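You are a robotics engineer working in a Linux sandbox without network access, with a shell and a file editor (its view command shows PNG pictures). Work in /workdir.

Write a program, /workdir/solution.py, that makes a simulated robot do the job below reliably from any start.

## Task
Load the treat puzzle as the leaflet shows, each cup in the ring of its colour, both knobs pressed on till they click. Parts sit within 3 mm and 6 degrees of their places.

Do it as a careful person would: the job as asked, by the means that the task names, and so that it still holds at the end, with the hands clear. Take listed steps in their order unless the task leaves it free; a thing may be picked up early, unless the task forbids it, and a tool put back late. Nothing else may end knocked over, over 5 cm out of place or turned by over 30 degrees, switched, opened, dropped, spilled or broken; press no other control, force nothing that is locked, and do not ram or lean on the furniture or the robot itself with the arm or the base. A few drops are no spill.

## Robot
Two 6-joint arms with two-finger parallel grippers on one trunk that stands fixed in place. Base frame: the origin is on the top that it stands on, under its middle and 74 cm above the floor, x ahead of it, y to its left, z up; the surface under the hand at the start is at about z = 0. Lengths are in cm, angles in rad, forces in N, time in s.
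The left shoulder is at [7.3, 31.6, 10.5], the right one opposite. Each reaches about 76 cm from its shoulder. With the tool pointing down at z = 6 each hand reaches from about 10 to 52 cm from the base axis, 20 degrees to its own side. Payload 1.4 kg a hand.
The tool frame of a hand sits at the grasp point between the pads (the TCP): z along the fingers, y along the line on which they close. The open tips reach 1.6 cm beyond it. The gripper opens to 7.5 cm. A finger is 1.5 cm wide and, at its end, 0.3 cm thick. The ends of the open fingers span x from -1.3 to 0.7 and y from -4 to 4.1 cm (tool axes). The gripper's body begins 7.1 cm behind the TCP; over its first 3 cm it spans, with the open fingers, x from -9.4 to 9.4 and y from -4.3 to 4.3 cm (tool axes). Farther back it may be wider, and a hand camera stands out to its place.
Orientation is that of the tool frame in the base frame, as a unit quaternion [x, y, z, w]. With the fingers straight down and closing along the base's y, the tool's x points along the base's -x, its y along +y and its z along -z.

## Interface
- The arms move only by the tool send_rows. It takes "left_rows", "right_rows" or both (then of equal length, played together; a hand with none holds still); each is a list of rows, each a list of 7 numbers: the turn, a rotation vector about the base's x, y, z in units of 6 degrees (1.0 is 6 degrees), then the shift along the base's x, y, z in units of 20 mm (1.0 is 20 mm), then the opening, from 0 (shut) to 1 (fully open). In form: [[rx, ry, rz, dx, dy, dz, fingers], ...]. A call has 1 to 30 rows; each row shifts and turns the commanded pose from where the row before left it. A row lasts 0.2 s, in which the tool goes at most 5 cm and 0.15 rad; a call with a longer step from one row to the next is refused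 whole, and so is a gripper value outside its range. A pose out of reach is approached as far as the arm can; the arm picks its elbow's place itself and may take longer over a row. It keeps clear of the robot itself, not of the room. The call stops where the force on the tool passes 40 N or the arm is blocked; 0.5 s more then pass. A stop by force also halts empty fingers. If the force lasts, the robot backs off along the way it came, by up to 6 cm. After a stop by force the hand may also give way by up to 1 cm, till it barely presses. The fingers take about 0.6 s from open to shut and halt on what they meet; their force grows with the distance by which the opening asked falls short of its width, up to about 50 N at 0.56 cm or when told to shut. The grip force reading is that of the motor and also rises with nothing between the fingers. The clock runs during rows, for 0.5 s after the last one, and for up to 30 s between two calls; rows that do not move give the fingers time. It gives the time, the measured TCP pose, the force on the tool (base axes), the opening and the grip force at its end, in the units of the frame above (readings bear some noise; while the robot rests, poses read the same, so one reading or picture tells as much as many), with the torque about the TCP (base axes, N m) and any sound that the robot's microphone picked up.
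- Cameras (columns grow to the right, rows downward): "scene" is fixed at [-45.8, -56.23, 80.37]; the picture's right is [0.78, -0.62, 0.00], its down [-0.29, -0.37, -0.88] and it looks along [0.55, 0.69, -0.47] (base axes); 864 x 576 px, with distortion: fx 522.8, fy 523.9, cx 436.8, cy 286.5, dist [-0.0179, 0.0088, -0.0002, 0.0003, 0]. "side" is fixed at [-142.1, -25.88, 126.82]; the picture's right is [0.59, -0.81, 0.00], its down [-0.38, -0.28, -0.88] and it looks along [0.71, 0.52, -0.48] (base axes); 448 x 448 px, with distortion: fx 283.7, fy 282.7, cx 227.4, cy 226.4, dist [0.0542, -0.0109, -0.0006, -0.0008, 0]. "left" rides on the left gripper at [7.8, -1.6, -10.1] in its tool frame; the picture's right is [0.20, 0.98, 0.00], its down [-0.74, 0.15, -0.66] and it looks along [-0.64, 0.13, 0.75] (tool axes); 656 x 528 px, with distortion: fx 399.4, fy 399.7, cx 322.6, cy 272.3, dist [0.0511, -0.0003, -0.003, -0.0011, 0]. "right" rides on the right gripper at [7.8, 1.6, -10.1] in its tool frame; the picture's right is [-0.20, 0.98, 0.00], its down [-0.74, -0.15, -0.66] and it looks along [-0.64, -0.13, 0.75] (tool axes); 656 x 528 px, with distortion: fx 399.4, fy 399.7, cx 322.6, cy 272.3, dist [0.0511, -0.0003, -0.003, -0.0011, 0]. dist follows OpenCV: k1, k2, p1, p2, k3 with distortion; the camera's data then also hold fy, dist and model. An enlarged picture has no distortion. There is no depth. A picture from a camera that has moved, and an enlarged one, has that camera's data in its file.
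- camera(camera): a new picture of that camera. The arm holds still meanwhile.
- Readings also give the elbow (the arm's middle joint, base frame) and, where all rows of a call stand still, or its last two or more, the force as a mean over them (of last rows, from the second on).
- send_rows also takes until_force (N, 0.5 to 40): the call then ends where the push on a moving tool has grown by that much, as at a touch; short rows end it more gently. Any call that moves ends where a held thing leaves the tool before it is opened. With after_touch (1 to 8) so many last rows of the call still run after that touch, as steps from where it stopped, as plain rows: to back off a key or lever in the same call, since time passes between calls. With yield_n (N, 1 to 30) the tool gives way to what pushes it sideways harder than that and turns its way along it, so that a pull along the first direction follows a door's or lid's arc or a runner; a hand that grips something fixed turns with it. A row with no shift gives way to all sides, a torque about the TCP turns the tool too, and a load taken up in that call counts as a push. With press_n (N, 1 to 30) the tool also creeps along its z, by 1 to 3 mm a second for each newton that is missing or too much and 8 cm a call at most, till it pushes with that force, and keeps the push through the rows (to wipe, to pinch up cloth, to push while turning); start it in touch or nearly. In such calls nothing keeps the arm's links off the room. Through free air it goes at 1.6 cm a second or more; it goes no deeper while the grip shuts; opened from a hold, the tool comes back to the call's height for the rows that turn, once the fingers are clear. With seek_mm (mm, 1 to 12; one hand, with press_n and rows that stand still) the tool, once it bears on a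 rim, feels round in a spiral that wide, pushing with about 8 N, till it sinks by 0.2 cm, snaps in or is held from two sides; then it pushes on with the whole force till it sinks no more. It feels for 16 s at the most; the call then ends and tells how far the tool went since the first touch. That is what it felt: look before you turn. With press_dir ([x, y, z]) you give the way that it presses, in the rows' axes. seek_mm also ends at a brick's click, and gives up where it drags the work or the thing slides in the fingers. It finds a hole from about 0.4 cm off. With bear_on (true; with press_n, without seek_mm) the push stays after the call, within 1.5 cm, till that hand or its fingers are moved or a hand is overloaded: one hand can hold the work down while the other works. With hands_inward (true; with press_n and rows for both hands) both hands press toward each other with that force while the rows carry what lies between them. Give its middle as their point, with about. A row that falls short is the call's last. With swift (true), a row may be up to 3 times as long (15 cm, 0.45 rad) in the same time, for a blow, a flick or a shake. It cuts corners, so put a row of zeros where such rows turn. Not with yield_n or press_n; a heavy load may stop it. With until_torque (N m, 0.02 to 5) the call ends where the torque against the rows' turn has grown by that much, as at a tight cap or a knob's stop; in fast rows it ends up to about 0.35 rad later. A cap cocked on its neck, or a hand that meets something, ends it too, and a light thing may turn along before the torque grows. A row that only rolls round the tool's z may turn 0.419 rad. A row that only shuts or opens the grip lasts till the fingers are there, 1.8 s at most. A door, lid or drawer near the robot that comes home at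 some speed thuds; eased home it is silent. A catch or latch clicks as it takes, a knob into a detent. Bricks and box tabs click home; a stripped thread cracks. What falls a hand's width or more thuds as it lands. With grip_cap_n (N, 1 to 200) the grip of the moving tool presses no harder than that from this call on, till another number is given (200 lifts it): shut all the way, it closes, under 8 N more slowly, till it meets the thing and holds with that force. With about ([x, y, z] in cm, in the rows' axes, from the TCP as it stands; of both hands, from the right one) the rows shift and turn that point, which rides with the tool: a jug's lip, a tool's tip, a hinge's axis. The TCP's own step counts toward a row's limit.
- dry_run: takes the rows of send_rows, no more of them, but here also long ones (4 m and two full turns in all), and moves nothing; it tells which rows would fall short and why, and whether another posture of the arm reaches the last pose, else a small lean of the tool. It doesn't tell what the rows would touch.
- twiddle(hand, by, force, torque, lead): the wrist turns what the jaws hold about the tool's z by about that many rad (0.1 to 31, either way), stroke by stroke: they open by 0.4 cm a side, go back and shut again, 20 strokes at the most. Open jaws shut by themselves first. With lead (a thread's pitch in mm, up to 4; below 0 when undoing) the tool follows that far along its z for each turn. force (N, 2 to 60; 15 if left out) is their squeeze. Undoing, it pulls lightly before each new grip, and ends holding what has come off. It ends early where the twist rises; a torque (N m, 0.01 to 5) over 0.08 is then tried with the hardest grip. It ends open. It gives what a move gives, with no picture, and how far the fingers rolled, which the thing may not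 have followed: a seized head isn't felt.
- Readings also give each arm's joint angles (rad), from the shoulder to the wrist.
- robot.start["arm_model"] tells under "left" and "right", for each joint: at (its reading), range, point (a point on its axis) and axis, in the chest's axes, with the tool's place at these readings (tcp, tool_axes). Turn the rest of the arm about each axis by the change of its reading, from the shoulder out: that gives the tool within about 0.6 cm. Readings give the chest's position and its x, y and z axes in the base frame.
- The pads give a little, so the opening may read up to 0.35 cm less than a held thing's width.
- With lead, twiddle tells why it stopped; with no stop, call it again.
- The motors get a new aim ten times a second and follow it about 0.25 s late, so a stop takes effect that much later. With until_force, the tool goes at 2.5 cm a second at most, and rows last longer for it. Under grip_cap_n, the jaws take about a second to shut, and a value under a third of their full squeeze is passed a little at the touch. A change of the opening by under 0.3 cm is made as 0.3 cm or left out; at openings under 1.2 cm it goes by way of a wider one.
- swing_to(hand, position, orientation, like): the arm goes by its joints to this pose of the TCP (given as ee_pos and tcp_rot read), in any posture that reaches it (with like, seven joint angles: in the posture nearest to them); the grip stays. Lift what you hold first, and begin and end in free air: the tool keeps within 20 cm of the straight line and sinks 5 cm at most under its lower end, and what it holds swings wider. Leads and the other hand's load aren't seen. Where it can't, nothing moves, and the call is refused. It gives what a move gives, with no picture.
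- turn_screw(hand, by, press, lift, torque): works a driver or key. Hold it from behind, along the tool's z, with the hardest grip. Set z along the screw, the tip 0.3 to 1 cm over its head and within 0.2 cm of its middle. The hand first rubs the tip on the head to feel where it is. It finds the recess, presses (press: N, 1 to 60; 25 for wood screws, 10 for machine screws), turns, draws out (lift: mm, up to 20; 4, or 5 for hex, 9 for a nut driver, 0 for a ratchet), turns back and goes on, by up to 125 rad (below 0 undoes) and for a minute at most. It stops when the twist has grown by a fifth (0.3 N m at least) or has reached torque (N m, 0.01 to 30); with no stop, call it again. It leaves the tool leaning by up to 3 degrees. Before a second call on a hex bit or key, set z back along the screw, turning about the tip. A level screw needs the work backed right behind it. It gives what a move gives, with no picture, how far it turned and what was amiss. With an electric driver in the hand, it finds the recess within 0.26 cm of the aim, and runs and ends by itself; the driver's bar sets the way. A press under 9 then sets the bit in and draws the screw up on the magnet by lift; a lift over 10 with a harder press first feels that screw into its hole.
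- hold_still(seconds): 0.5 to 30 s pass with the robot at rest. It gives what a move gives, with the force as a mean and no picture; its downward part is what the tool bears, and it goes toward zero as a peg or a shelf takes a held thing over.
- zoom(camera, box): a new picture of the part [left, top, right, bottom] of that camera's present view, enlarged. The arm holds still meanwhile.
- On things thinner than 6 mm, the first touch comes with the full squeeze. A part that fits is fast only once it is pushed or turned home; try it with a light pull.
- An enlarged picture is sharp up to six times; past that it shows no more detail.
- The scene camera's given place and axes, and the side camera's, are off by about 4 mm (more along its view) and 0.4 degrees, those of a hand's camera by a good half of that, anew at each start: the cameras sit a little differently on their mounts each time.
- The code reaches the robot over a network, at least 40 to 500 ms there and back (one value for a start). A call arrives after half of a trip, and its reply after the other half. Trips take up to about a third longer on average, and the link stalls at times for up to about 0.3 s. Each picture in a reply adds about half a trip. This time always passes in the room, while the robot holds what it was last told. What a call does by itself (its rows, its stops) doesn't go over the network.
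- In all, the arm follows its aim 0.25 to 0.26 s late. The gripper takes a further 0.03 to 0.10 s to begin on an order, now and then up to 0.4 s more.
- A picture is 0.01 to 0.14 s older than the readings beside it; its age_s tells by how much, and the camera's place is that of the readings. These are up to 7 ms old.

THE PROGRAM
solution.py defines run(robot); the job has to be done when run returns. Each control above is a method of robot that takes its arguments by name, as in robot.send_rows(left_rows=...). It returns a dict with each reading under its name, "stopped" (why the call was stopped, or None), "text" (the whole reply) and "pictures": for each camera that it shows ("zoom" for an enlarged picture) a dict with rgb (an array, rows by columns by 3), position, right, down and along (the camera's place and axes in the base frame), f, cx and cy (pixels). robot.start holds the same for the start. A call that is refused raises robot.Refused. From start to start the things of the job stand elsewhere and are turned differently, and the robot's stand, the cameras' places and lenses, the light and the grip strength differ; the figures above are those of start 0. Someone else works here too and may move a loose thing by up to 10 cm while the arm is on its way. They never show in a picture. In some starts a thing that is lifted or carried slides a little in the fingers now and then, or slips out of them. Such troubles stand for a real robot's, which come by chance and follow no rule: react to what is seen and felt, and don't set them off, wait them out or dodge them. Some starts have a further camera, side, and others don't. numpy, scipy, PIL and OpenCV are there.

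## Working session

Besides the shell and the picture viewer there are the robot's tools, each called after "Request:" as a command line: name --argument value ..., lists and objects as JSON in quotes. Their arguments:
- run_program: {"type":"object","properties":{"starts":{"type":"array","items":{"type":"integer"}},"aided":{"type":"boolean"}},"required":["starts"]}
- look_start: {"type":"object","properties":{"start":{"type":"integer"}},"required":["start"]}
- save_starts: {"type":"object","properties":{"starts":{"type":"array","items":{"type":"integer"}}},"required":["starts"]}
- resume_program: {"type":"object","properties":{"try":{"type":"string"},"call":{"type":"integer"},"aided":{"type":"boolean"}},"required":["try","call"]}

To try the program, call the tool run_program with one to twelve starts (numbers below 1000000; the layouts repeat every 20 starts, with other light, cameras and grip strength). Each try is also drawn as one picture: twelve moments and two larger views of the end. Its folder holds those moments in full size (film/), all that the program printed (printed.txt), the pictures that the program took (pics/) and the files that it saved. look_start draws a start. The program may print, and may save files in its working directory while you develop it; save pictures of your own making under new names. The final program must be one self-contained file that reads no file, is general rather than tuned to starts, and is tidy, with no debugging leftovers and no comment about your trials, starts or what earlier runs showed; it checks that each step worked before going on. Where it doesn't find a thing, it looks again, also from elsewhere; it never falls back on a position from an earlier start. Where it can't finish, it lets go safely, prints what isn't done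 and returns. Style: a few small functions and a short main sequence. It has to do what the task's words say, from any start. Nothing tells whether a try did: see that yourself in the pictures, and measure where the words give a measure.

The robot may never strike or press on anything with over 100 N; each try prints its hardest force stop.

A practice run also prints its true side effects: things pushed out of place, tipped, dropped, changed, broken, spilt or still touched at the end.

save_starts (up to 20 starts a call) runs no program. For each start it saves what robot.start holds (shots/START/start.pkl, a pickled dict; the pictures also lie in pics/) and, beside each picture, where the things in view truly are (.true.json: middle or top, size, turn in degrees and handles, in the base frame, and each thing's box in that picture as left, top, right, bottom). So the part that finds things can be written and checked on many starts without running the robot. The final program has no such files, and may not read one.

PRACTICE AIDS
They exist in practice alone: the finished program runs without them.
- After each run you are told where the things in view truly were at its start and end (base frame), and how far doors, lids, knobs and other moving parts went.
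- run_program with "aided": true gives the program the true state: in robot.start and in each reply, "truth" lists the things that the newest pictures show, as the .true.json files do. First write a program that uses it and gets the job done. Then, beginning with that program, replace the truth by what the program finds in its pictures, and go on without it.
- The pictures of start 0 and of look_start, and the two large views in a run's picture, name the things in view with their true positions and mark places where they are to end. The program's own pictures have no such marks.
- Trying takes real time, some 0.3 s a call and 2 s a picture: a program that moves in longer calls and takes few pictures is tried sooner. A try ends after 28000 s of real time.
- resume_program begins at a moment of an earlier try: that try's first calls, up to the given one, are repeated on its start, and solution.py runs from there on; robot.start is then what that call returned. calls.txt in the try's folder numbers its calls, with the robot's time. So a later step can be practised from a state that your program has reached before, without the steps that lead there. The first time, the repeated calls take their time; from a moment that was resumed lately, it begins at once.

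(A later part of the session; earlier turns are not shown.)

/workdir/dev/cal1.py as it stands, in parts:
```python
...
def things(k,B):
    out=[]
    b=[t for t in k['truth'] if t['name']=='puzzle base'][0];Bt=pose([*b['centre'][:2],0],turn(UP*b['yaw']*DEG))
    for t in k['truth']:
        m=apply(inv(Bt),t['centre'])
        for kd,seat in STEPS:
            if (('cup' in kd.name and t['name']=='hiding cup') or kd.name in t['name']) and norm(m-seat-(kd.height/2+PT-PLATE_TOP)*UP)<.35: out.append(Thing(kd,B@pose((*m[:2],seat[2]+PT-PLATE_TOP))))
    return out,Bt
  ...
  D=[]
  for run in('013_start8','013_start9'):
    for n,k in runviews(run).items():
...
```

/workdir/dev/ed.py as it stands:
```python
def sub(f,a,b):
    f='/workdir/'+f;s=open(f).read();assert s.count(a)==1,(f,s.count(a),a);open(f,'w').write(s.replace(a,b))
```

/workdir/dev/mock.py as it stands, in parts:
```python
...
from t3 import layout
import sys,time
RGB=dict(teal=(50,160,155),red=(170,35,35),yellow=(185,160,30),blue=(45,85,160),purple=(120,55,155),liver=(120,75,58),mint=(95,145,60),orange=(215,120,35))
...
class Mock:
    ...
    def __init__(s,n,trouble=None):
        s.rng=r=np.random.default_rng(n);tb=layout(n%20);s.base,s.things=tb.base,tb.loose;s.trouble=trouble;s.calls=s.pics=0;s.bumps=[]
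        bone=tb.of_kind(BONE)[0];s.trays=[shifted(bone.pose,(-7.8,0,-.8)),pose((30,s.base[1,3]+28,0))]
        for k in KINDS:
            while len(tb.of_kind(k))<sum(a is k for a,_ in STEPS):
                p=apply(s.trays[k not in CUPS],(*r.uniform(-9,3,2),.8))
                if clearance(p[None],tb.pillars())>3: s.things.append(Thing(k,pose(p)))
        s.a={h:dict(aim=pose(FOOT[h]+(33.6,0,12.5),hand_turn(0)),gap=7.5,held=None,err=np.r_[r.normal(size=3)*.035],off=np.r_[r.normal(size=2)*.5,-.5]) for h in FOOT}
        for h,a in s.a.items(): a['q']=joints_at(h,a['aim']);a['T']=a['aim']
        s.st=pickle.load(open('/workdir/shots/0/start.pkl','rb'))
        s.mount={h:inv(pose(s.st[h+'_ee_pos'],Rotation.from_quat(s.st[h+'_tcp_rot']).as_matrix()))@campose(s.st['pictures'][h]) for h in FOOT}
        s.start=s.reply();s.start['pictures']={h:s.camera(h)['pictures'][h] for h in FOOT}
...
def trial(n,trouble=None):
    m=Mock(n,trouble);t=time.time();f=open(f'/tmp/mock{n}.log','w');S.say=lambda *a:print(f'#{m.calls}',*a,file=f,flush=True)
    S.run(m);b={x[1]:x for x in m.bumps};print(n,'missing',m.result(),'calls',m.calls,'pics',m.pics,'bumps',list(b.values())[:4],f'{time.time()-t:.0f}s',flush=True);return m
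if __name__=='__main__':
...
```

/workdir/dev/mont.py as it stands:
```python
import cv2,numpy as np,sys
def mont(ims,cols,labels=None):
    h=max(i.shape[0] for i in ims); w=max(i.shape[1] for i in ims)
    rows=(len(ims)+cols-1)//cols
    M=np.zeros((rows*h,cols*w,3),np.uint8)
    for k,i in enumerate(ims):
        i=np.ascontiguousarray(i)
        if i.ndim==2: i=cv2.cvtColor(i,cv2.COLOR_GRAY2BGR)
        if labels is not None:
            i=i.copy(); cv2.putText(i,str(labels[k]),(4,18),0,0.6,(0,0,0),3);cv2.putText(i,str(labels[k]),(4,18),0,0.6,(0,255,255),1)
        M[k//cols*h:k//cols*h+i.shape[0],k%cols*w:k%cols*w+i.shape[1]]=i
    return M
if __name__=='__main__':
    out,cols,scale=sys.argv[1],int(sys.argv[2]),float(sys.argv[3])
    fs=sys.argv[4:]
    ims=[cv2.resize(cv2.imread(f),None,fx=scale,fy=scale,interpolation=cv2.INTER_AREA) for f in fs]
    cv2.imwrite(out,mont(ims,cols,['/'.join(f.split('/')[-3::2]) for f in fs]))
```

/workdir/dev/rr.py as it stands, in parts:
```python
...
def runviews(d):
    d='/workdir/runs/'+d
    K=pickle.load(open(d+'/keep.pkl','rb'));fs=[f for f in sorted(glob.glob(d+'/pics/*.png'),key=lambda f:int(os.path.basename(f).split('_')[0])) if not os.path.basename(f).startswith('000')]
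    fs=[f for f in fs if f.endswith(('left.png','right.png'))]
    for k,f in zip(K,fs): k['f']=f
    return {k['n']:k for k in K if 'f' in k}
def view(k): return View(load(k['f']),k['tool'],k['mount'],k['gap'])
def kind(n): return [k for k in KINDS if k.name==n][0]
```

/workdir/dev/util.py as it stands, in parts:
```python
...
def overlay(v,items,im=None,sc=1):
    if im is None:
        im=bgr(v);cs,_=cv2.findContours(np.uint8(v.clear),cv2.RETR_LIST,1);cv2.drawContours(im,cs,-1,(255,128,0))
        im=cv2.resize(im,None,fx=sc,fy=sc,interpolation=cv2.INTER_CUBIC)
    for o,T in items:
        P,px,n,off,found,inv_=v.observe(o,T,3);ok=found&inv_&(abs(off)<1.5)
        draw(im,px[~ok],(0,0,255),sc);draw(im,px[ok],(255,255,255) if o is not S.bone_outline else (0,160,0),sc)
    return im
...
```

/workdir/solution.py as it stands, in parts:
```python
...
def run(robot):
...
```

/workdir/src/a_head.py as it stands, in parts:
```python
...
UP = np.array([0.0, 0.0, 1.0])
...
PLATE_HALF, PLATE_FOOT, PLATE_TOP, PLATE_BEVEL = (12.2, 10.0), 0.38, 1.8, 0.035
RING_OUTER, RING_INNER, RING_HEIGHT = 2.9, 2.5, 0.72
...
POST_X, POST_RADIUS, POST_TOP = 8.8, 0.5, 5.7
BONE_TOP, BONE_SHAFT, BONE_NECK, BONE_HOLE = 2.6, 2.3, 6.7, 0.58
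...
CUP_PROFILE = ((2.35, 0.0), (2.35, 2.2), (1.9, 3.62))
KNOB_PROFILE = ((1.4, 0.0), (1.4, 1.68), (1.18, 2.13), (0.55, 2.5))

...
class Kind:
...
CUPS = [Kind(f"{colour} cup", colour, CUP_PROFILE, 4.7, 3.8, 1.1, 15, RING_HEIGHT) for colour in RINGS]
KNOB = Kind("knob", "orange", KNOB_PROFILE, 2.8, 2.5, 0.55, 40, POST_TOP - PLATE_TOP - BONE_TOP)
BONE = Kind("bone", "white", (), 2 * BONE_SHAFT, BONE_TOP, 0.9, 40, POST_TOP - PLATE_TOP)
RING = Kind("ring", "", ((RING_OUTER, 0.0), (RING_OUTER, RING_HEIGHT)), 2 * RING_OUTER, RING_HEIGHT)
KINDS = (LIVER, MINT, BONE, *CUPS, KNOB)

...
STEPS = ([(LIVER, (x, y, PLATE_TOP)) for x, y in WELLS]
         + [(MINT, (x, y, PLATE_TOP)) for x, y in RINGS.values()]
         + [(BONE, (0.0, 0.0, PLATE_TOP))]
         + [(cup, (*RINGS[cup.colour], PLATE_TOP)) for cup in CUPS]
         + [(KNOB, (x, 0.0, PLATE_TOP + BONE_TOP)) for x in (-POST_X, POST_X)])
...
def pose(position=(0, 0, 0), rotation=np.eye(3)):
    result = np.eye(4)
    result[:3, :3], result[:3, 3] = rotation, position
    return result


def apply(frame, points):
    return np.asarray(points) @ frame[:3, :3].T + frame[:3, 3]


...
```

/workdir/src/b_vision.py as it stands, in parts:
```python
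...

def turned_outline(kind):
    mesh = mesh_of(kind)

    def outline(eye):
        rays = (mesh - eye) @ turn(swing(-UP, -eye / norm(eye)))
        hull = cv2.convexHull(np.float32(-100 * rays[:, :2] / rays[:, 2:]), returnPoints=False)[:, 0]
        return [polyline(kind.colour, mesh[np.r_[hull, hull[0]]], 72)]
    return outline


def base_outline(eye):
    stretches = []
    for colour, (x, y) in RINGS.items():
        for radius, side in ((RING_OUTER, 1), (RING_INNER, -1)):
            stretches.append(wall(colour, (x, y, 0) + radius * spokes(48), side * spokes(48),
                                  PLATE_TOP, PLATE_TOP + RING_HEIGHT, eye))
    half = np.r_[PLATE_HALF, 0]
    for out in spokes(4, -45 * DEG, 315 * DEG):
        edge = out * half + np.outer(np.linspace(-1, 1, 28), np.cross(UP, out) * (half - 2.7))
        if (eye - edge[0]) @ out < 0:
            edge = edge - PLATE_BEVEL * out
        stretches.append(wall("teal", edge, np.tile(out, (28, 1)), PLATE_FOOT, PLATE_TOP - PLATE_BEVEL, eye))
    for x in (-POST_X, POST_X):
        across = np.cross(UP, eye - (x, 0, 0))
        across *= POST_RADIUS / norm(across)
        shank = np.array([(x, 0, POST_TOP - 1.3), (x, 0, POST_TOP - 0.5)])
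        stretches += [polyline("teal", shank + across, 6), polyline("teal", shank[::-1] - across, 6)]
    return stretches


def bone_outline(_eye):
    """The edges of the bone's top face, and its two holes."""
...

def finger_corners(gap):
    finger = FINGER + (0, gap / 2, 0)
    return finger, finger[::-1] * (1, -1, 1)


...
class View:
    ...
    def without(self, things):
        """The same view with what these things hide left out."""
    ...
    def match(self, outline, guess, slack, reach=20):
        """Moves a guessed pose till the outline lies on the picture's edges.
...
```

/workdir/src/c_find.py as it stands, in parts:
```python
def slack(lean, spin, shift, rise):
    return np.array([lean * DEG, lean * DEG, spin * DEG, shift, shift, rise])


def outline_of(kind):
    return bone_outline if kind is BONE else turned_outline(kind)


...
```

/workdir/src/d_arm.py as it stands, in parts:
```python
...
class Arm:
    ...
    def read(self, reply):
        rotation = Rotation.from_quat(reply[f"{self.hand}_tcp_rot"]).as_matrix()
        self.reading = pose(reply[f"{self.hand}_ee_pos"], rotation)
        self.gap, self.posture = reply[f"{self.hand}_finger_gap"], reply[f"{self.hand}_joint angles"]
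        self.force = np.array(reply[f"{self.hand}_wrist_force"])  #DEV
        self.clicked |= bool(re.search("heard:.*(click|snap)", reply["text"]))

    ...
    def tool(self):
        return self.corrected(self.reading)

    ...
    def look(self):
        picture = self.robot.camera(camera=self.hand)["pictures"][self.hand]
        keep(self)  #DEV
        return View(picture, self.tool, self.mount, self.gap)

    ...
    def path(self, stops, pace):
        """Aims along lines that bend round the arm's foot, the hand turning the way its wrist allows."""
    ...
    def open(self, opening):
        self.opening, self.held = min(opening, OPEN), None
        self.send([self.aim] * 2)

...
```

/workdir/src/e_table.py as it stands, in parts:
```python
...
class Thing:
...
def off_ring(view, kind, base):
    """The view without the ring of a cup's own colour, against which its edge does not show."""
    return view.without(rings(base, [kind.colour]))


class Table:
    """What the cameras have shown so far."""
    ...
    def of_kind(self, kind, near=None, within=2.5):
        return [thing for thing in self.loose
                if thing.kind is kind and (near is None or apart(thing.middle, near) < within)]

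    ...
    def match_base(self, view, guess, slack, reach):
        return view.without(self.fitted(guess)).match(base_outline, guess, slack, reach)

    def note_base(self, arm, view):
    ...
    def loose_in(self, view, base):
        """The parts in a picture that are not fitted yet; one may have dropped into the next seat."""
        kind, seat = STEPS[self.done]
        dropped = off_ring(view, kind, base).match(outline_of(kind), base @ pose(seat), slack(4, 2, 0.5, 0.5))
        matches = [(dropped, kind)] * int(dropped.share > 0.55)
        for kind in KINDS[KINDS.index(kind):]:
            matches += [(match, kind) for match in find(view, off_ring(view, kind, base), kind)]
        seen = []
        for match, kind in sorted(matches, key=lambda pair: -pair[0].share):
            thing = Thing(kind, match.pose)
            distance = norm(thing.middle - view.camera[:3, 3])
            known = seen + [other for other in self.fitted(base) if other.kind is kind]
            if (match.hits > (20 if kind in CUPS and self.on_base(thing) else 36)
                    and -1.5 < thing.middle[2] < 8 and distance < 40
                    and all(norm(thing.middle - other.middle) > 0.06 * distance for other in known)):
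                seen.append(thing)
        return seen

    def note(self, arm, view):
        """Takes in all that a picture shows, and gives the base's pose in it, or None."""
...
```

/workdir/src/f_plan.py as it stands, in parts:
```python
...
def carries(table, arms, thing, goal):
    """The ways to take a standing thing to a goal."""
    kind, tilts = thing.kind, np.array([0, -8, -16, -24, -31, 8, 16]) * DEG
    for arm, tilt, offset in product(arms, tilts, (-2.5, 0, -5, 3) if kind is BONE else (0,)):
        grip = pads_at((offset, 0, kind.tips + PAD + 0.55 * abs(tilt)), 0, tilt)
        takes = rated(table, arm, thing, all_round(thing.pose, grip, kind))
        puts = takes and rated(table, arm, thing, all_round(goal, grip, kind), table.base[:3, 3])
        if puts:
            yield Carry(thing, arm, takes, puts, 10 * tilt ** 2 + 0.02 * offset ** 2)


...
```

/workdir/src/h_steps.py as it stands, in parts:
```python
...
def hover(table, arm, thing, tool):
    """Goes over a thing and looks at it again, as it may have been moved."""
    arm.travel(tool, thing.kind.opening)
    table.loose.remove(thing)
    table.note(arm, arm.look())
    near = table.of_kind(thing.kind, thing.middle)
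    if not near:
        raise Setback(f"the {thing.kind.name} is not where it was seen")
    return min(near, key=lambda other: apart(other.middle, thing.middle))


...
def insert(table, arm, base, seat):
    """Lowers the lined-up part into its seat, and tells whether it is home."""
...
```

```bash
cd /workdir/dev; python3 - <<'E'
from ed import sub
import os;os.chdir('/workdir')
sub('dev/mock.py',"    S.run(m);","""    def tc(part,base):
        e=apply(inv(base),part.middle);t=min([apply(inv(m.base),t.middle) for t in m.things if t.kind is part.kind],key=lambda t:norm(t-e));S.say('      truth: est-true mm',10*(e-t))
    S.truth_check=tc;os.system(f'rm -rf /tmp/mp{n};mkdir /tmp/mp{n}');S.keep=lambda a:cv2.imwrite(f'/tmp/mp{n}/{m.calls}.png',m.last[...,::-1])
    S.run(m);""")
sub('dev/mock.py',"import sys,time","import sys,time,os")
E
python3 mock.py 2 >/dev/null; grep -A45 'PLAN knob' /tmp/mock2.log | cut -c1-140 | head -40; grep -B5 SETB /tmp/mock{2,13,16,17}.log | grep -e ' base' -e sight -e SETB; grep -B3 'SETBACK the bone' /tmp/mock3.log
```

```text
#388 PLAN knob True left 0.2 tilt -8 [29.6 35.8  3.1] 15 [22.4 18.1  6.6] -56
#390    seen left knob[30.2 36.8  0.8]
#393    pick [ 0.2  0.5 -0.2] 72 1.0
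#395    pick [ 0.   0.1 -0.2] 72 1.0
#397    shut [-0.2  0.  -0.5] 2.6999999999999997
#401    held [-0.  -0.  -0.1] [-0. -0. -0.] 37 37 1.0 
#401    base 73 0.7
#401    base 35 0.34
#401    seen left 
#401 SETBACK the base is not where it was seen
#405      lower [ 1.2 -0.4 17.7] [0 0 0] [-2.8 -1.  -4. ]
#406      lower [-0.1  0.4 14.8] [0 0 0] [-3.5  0.8 -4.1]
#407      lower [-0.7  0.2 13.2] [0. 0. 1.] [-2.7 -1.7 -6.3]
#408      lower [ 0.   0.1 13.3] [0.  0.  2.6] [-2.8 -1.9 -9.5]
#409      lower [-0.6 -0.8 13.2] [0. 0. 4.] [ -2.4  -1.1 -12.4]
#410      lower [ 0.3 -0.5 13.2] [0.  0.  5.5] [ -3.8   1.4 -15.5]
#415    seen left knob[21.1 43.1  0.8] knob[29.6 36.6  0.8]
#417 LOOK left [24.   7.8] [21.5 10.9]
#418    base 132 0.81
#418    base 91 0.55
#418    seen left 
#420 PLAN knob True left 0.2 tilt -8 [29.4 36.6  3. ] 15 [22.4 16.6  6.6] -84
#422    seen left knob[29.6 36.6  0.8]
#425    pick [ 0.2  0.2 -0.4] 72 1.0
#427    pick [-0.  -0.  -0.1] 72 1.0
#429    shut [0.9 0.2 0.4] 2.6999999999999997
#433    held [-0.2 -0.2  0.1] [ 0.1  0.  -0. ] 41 41 1.0 
#433    base 138 0.71
#433    base 128 0.86
#433    seen left 
#436    sight 132 1.0 [-0.1  0.1  0.2]
#436       truth: est-true mm [-0.3 -0.7 -0.3]
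#436    miss [-0.6 -0.7  2.6]
#438    sight 128 0.99 [-0.1 -0.  -0. ]
#438       truth: est-true mm [-0.3 -0.7 -0.2]
#438    miss [ 0.1  0.2 -0.1]
#439      lower [ 0.4 -0.4 13.2] [0 0 0] [-1.2  1.3 -4. ]
#440      lower [-0.1  0.1 10. ] [0 0 0] [-1.1  1.2 -3.8]
#441      lower [-0.   0.   7.4] [0 0 0] [-1.1  1.1 -4.5]
#442      lower [ 0.1 -0.1  4.7] [0 0 0] [-1.2  1.2 -4.8]
/tmp/mock2.log-#401    base 73 0.7
/tmp/mock2.log-#401    base 35 0.34
/tmp/mock2.log:#401 SETBACK the base is not where it was seen
/tmp/mock2.log-#470    base 34 0.62
/tmp/mock2.log-#470    base 39 0.76
/tmp/mock2.log:#470 SETBACK the base is not where it was seen
/tmp/mock13.log-#335    sight 186 0.93 [-0.1 -0.1 -0.1]
/tmp/mock13.log:#344 SETBACK out of reach
/tmp/mock13.log-#406    sight 23 0.92 [-0.2 -0.1 -0.1]
/tmp/mock13.log:#406 SETBACK the base has moved
/tmp/mock13.log-#500    base 35 1.0
/tmp/mock13.log-#500    base 31 0.74
/tmp/mock13.log:#500 SETBACK the base is not where it was seen
/tmp/mock13.log-#531    base 40 0.82
/tmp/mock13.log-#531    base 38 0.83
/tmp/mock13.log:#531 SETBACK the base is not where it was seen
/tmp/mock13.log-#562    base 37 0.74
/tmp/mock13.log-#562    base 41 0.87
/tmp/mock13.log:#562 SETBACK the base is not where it was seen
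/tmp/mock13.log-#596    base 31 0.79
/tmp/mock13.log-#596    base 41 0.85
/tmp/mock13.log:#596 SETBACK the base is not where it was seen
/tmp/mock16.log-#414    base 31 0.67
/tmp/mock16.log-#414    base 41 0.8
/tmp/mock16.log:#414 SETBACK the base is not where it was seen
/tmp/mock16.log-#443    base 37 0.76
/tmp/mock16.log-#443    base 41 0.62
/tmp/mock16.log:#443 SETBACK the base is not where it was seen
/tmp/mock17.log-#448    base 42 0.82
/tmp/mock17.log-#448    base 45 0.98
/tmp/mock17.log:#448 SETBACK the base is not where it was seen
#238    base 189 0.71
#238    base 193 0.73
#238    seen right red [ 31.5 -12.5   0.9]
#238 SETBACK the bone is not where it was seen
--
#249    base 157 0.79
#249    base 155 0.79
#249    seen right red [ 31.4 -12.7   0.9] blue[ 23.6 -12.4   0.9]
#249 SETBACK the bone is not where it was seen
--
#260    base 158 0.79
#260    base 146 0.77
#260    seen right red [ 31.4 -12.7   0.9] blue[ 23.6 -12.4   0.9]
#260 SETBACK the bone is not where it was seen
```

```bash
cd /workdir; python3 dev/mont.py /tmp/a.png 3 0.75 /tmp/mp2/470.png /tmp/mp2/401.png /tmp/mp2/433.png; cd dev; (python3 mock.py 13 >/dev/null & python3 mock.py 3 >/dev/null; wait); cd ..; python3 dev/mont.py /tmp/a.png 3 0.7 /tmp/mp2/470.png /tmp/mp2/401.png /tmp/mp2/433.png /tmp/mp13/500.png /tmp/mp13/406.png /tmp/mp3/238.png; grep -h 'PLAN knob' /tmp/mock2.log /tmp/mock13.log
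```

```text
#388 PLAN knob True left 0.2 tilt -8 [29.6 35.8  3.1] 15 [22.4 18.1  6.6] -56
#420 PLAN knob True left 0.2 tilt -8 [29.4 36.6  3. ] 15 [22.4 16.6  6.6] -84
#457 PLAN knob True left 0.7 tilt -8 [21. 43.  3.] 45 [19.8 -0.8  6.6] -39
#489 PLAN knob True left 0.7 tilt -8 [20.8 43.3  3. ] 45 [19.5 -0.8  6.6] -69
#450 PLAN knob True left 0.3 tilt -8 [25.  31.7  3. ] 0 [18.9 13.6  6.6] -54
#488 PLAN knob True left 1.3 tilt -16 [39.7 37.7  3.3] 15 [33.7  5.7  6.7] -40
#518 PLAN knob True left 1.4 tilt -16 [39.4 38.2  3.1] 15 [33.9  5.8  6.7] -70
#549 PLAN knob True left 1.5 tilt -16 [38.9 38.1  3.1] 15 [33.7  5.6  6.7] -10
#581 PLAN knob True left 2.2 tilt -24 [38.3 38.   3.1] 15 [34.   6.   6.7] -85
#615 PLAN knob True left 2.2 tilt 16 [38.2 37.7  3.1] -90 [33.7  5.4  6.7] -160
```

View /tmp/a.png

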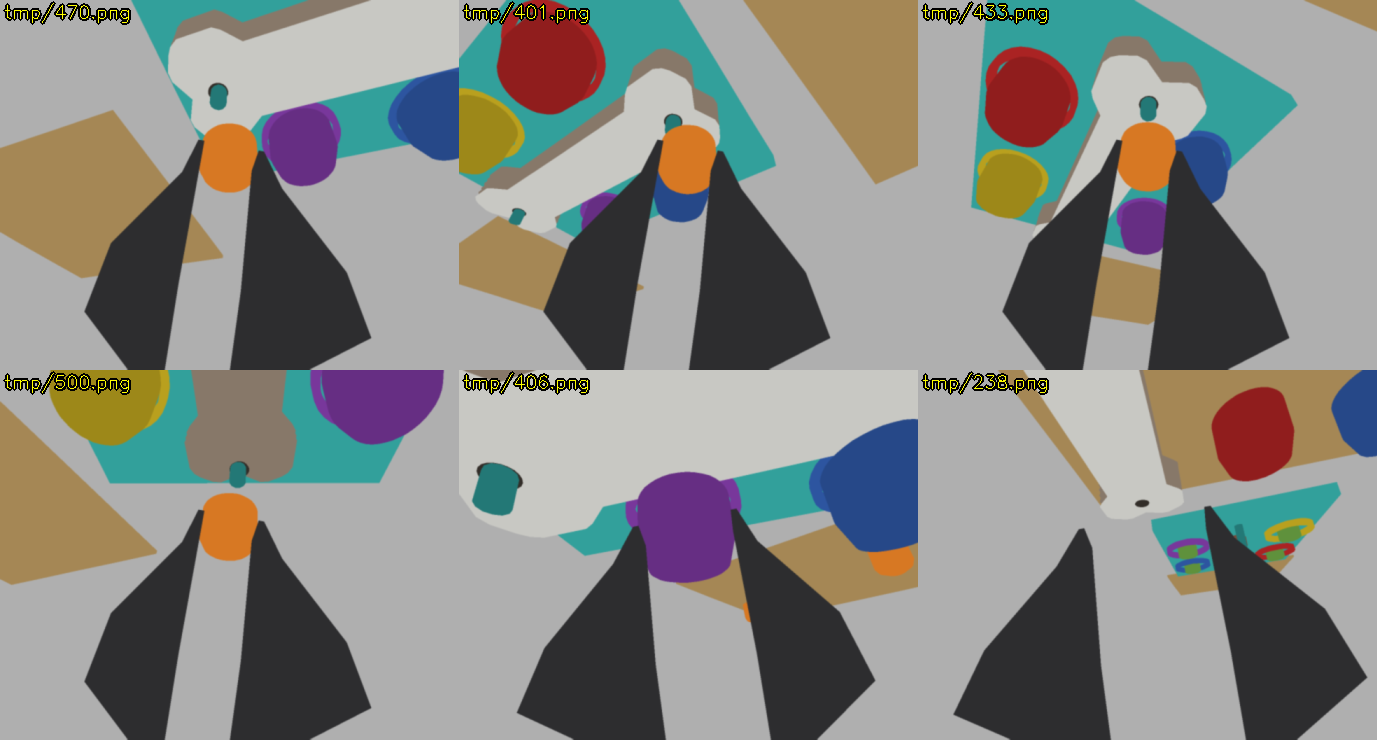

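```bash
cd /workdir && python3 - <<'E'
import sys;sys.path.insert(0,'dev')
from ed import sub
A='src/a_head.py';B='src/b_vision.py';T='src/e_table.py';D='src/d_arm.py';H='src/h_steps.py';G='src/g_look.py';F='src/f_plan.py'
sub(A,"KNOB_PROFILE =","POST_PROFILE = ((POST_RADIUS, PLATE_TOP + BONE_TOP), (POST_RADIUS, POST_TOP - 0.15), (0.37, POST_TOP))\nRING_PROFILE = ((RING_OUTER, 0.0), (RING_OUTER, RING_HEIGHT))\nKNOB_PROFILE =")
sub(A,'((RING_OUTER, 0.0), (RING_OUTER, RING_HEIGHT)), 2 * RING_OUTER, RING_HEIGHT)\n','RING_PROFILE, 2 * RING_OUTER, RING_HEIGHT)\nPOST = Kind("post", "teal", POST_PROFILE, 2 * POST_RADIUS, POST_TOP)\n')
s=open(B).read();a=s.index("    for x in (-POST_X, POST_X):\n        across");b=s.index("    return stretches\n")
open(B,'w').write(s[:a]+s[b:])
sub(B,"def turned_outline(kind):","def turned_outline(kind, count=72):")
sub(B,"hull[0]]], 72)]","hull[0]]], count)]")
sub(B,"def finger_corners",'''def cover_outline(eye):
    """What the fitted bone adds to the base's outline: its far edges, and the posts against it."""
    stretches = []
    for colour, points, tangents in bone_outline(eye)[::2]:
        far = ((eye - points) * np.cross(tangents, UP)).sum(1) < 0
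        stretches.append((colour, points[far] + PLATE_TOP * UP, tangents[far]))
    for foot in np.outer((-POST_X, POST_X), (1, 0, 0)):
        (colour, points, tangents), = turned_outline(POST, 24)(eye - foot)
        stretches.append((colour, points + foot, tangents))
    return stretches


def in_sight(points, eye, pillars):
    """Which points no upright cylinder (x, y, radius, top) hides from the eye."""
    rises = pillars[:, 3] - points[:, None, 2]
    runs = ((eye - points)[:, :2] / (eye - points)[:, 2:])[:, None]
    toward = pillars[:, :2] - points[:, None, :2]
    nearest = np.clip((toward * runs).sum(2) / (runs ** 2).sum(2), 0, rises)
    return ((rises < 0.05) | (norm(toward - nearest[..., None] * runs, axis=2) > pillars[:, 2] + 0.17)).all(1)


def finger_corners''')
sub(T,'''        return view.without(self.fitted(guess)).match(base_outline, guess, slack, reach)
''','''        """Matches the base as it looks with the parts fitted so far."""
        fitted = self.fitted(np.eye(4))
        pillars = np.reshape([pillar for thing in fitted for pillar in thing.pillars()], (-1, 4))

        def outline(eye):
            covered = any(thing.kind is BONE for thing in fitted)
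            return [(colour, points[(seen := in_sight(points, eye, pillars))], tangents[seen])
                    for colour, points, tangents in base_outline(eye) + (cover_outline(eye) if covered else [])]
        return view.match(outline, guess, slack, reach)
''')
sub(T,'''        dropped = off_ring(view, kind, base).match(outline_of(kind), base @ pose(seat), slack(4, 2, 0.5, 0.5))
        matches = [(dropped, kind)] * int(dropped.share > 0.55)
''','''        expected = [Thing(kind, base @ pose(seat)), *self.of_kind(BONE)]
        matches = [(off_ring(view, thing.kind, base).match(outline_of(thing.kind), thing.pose, slack(3, 3, 1, 1), 32),
                    thing.kind) for thing in expected]
        matches = [(match, kind) for match, kind in matches if match.share > 0.55]
''')
sub(H,'''    table.loose.remove(thing)
    table.note(arm, arm.look())
''','''    table.note(arm, arm.look())
    if thing in table.loose:
        table.loose.remove(thing)
''')
sub(F,"(-2.5, 0, -5, 3) if","(-3.7, -5.2, 0, 3) if")
sub(F,"10 * tilt ** 2 + 0.02 * offset ** 2)","10 * tilt ** 2 + 0.1 * abs(offset - offsets[0]))")
sub(F,"""    for arm, tilt, offset in product(arms, tilts, (-3.7, -5.2, 0, 3) if kind is BONE else (0,)):""","""    offsets = (-3.7, -5.2, 0, 3) if kind is BONE else (0,)      # at the first, the camera sees both holes
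    for arm, tilt, offset in product(arms, tilts, offsets):""")
E
cd dev; cat > e2.py <<'E'
from cal1 import *
np.set_printoptions(precision=1)
ims=[];L=[]
for run in('013_start8','013_start9'):
    K=list(runviews(run).values())
    for k in K:
        if not k['held'] or not('cup' in k['held'][0] or 'knob' in k['held'][0]): continue
        kd=kind(k['held'][0]);v=view(k);g=v.tool@k['held'][1];g=v.match(outline_of(kd),g,slack(.3,.5,.05,.05),5).pose;H=Thing(kd,g);_,Bt=things(k,np.eye(4))
        tb=Table();tb.done=[a for a,_ in STEPS].index(kd)+(kd is KNOB and k['n']>710);w=v.without([H]);O=[]
        m=tb.match_base(w,Bt,slack(3,3,1,1),45);mm=w.match;w.match=lambda o,*a:(O.append(o),mm(o,*a))[1];m=tb.match_base(w,m.pose,slack(.5,.7,.4,.4),20)
        key='hiding' if kd in CUPS else kd.name;e=apply(inv(m.pose),H.middle);t=min([apply(inv(Bt),t['centre']) for t in k['truth'] if key in t['name']]+[e*0],key=lambda c:norm(c-e))
        print(run[-1],k['n'],kd.name[:4],m.hits,round(m.share,2),10*(e-t),end=' | ')
        if k['n'] in(536,586,620,682,722,726): ims.append(overlay(w,[(O[0],m.pose)])[:440]);L.append(k['n'])
cv2.imwrite('/tmp/a.png',mont(ims,3,L))
E
python3 e2.py
```

```text
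8 496 red  309 0.89 [-0.4  1.5 -0.3] | 8 498 red  245 0.87 [ 0.2  1.2 -0.6] | 8 500 red  236 0.89 [-0.2  1.2 -0.9] | 8 505 red  202 0.89 [ 0.2  0.8 -0.4] | 8 526 yell 169 0.87 [-0.4  0.6 -0.5] | 8 529 yell 132 0.78 [ 0.1  0.5 -0.3] | 8 531 yell 125 0.75 [ 0.1  0.4 -0.6] | 8 536 yell 95 0.72 [-0.5  0.1 -0.2] | 8 574 blue 167 0.7 [ 0.3  1.9 -0.3] | 8 577 blue 135 0.73 [ 0.6  1.6 -0.3] | 8 581 blue 126 0.72 [ 1.   2.4 -0.1] | 8 586 blue 102 0.71 [0.8 1.2 0.2] | 8 591 blue 142 0.69 [ 0.5  2.1 -0.1] | 8 595 blue 125 0.74 [ 1.2  1.6 -0.5] | 8 600 blue 102 0.71 [ 0.6  1.5 -0.1] | 8 620 purp 105 0.69 [1.2 0.5 0. ] | 9 486 red  104 0.71 [-1.  -1.3  0.3] | 9 489 red  108 0.73 [-0.9 -1.2 -0.2] | 9 495 red  103 0.72 [-1.3 -0.9  0.2] | 9 500 red  72 0.66 [ 0.2 -0.3  0.3] | 9 521 yell 194 0.79 [-0.5  1.4  0.1] | 9 525 yell 162 0.74 [-0.1  1.7 -0.4] | 9 528 yell 158 0.75 [-0.1  1.5 -0.5] | 9 532 yell 136 0.76 [ 0.6  1.2 -0.2] | 9 595 blue 207 0.84 [-0.7 -0.9 -0.3] | 9 598 blue 165 0.88 [-1.1 -0.3 -0.5] | 9 602 blue 156 0.87 [-0.3 -0.6 -0.3] | 9 606 blue 129 0.87 [-0.3  0.  -0.1] | 9 611 blue 147 0.85 [-0.3  9.3  5.3] | 9 617 blue 169 0.89 [-1.  -1.1  0.1] | 9 620 blue 161 0.87 [-0.6 -1.2  0.1] | 9 624 blue 126 0.86 [-0.9 -0.9 -0.1] | 9 649 purp 215 0.92 [-1.4 -0.1 -0.1] | 9 651 purp 172 0.86 [-1.3 -0.1 -0.9] | 9 655 purp 173 0.87 [-1.3 -0.4 -1.2] | 9 660 purp 144 0.88 [-0.5  0.5 -0.4] | 9 679 knob 144 0.73 [0.6 0.7 0.5] | 9 682 knob 93 0.6 [5.3 0.8 0.3] | 9 688 knob 90 0.58 [ 5.   0.2 -0.2] | 9 703 knob 77 0.58 [3.4 1.  0.5] | 9 722 knob 144 0.72 [84.9 -6.2 94.5] | 9 724 knob 129 0.72 [85.1 -0.1 76.8] | 9 726 knob 123 0.73 [87.1  0.2 74.3] | 
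```

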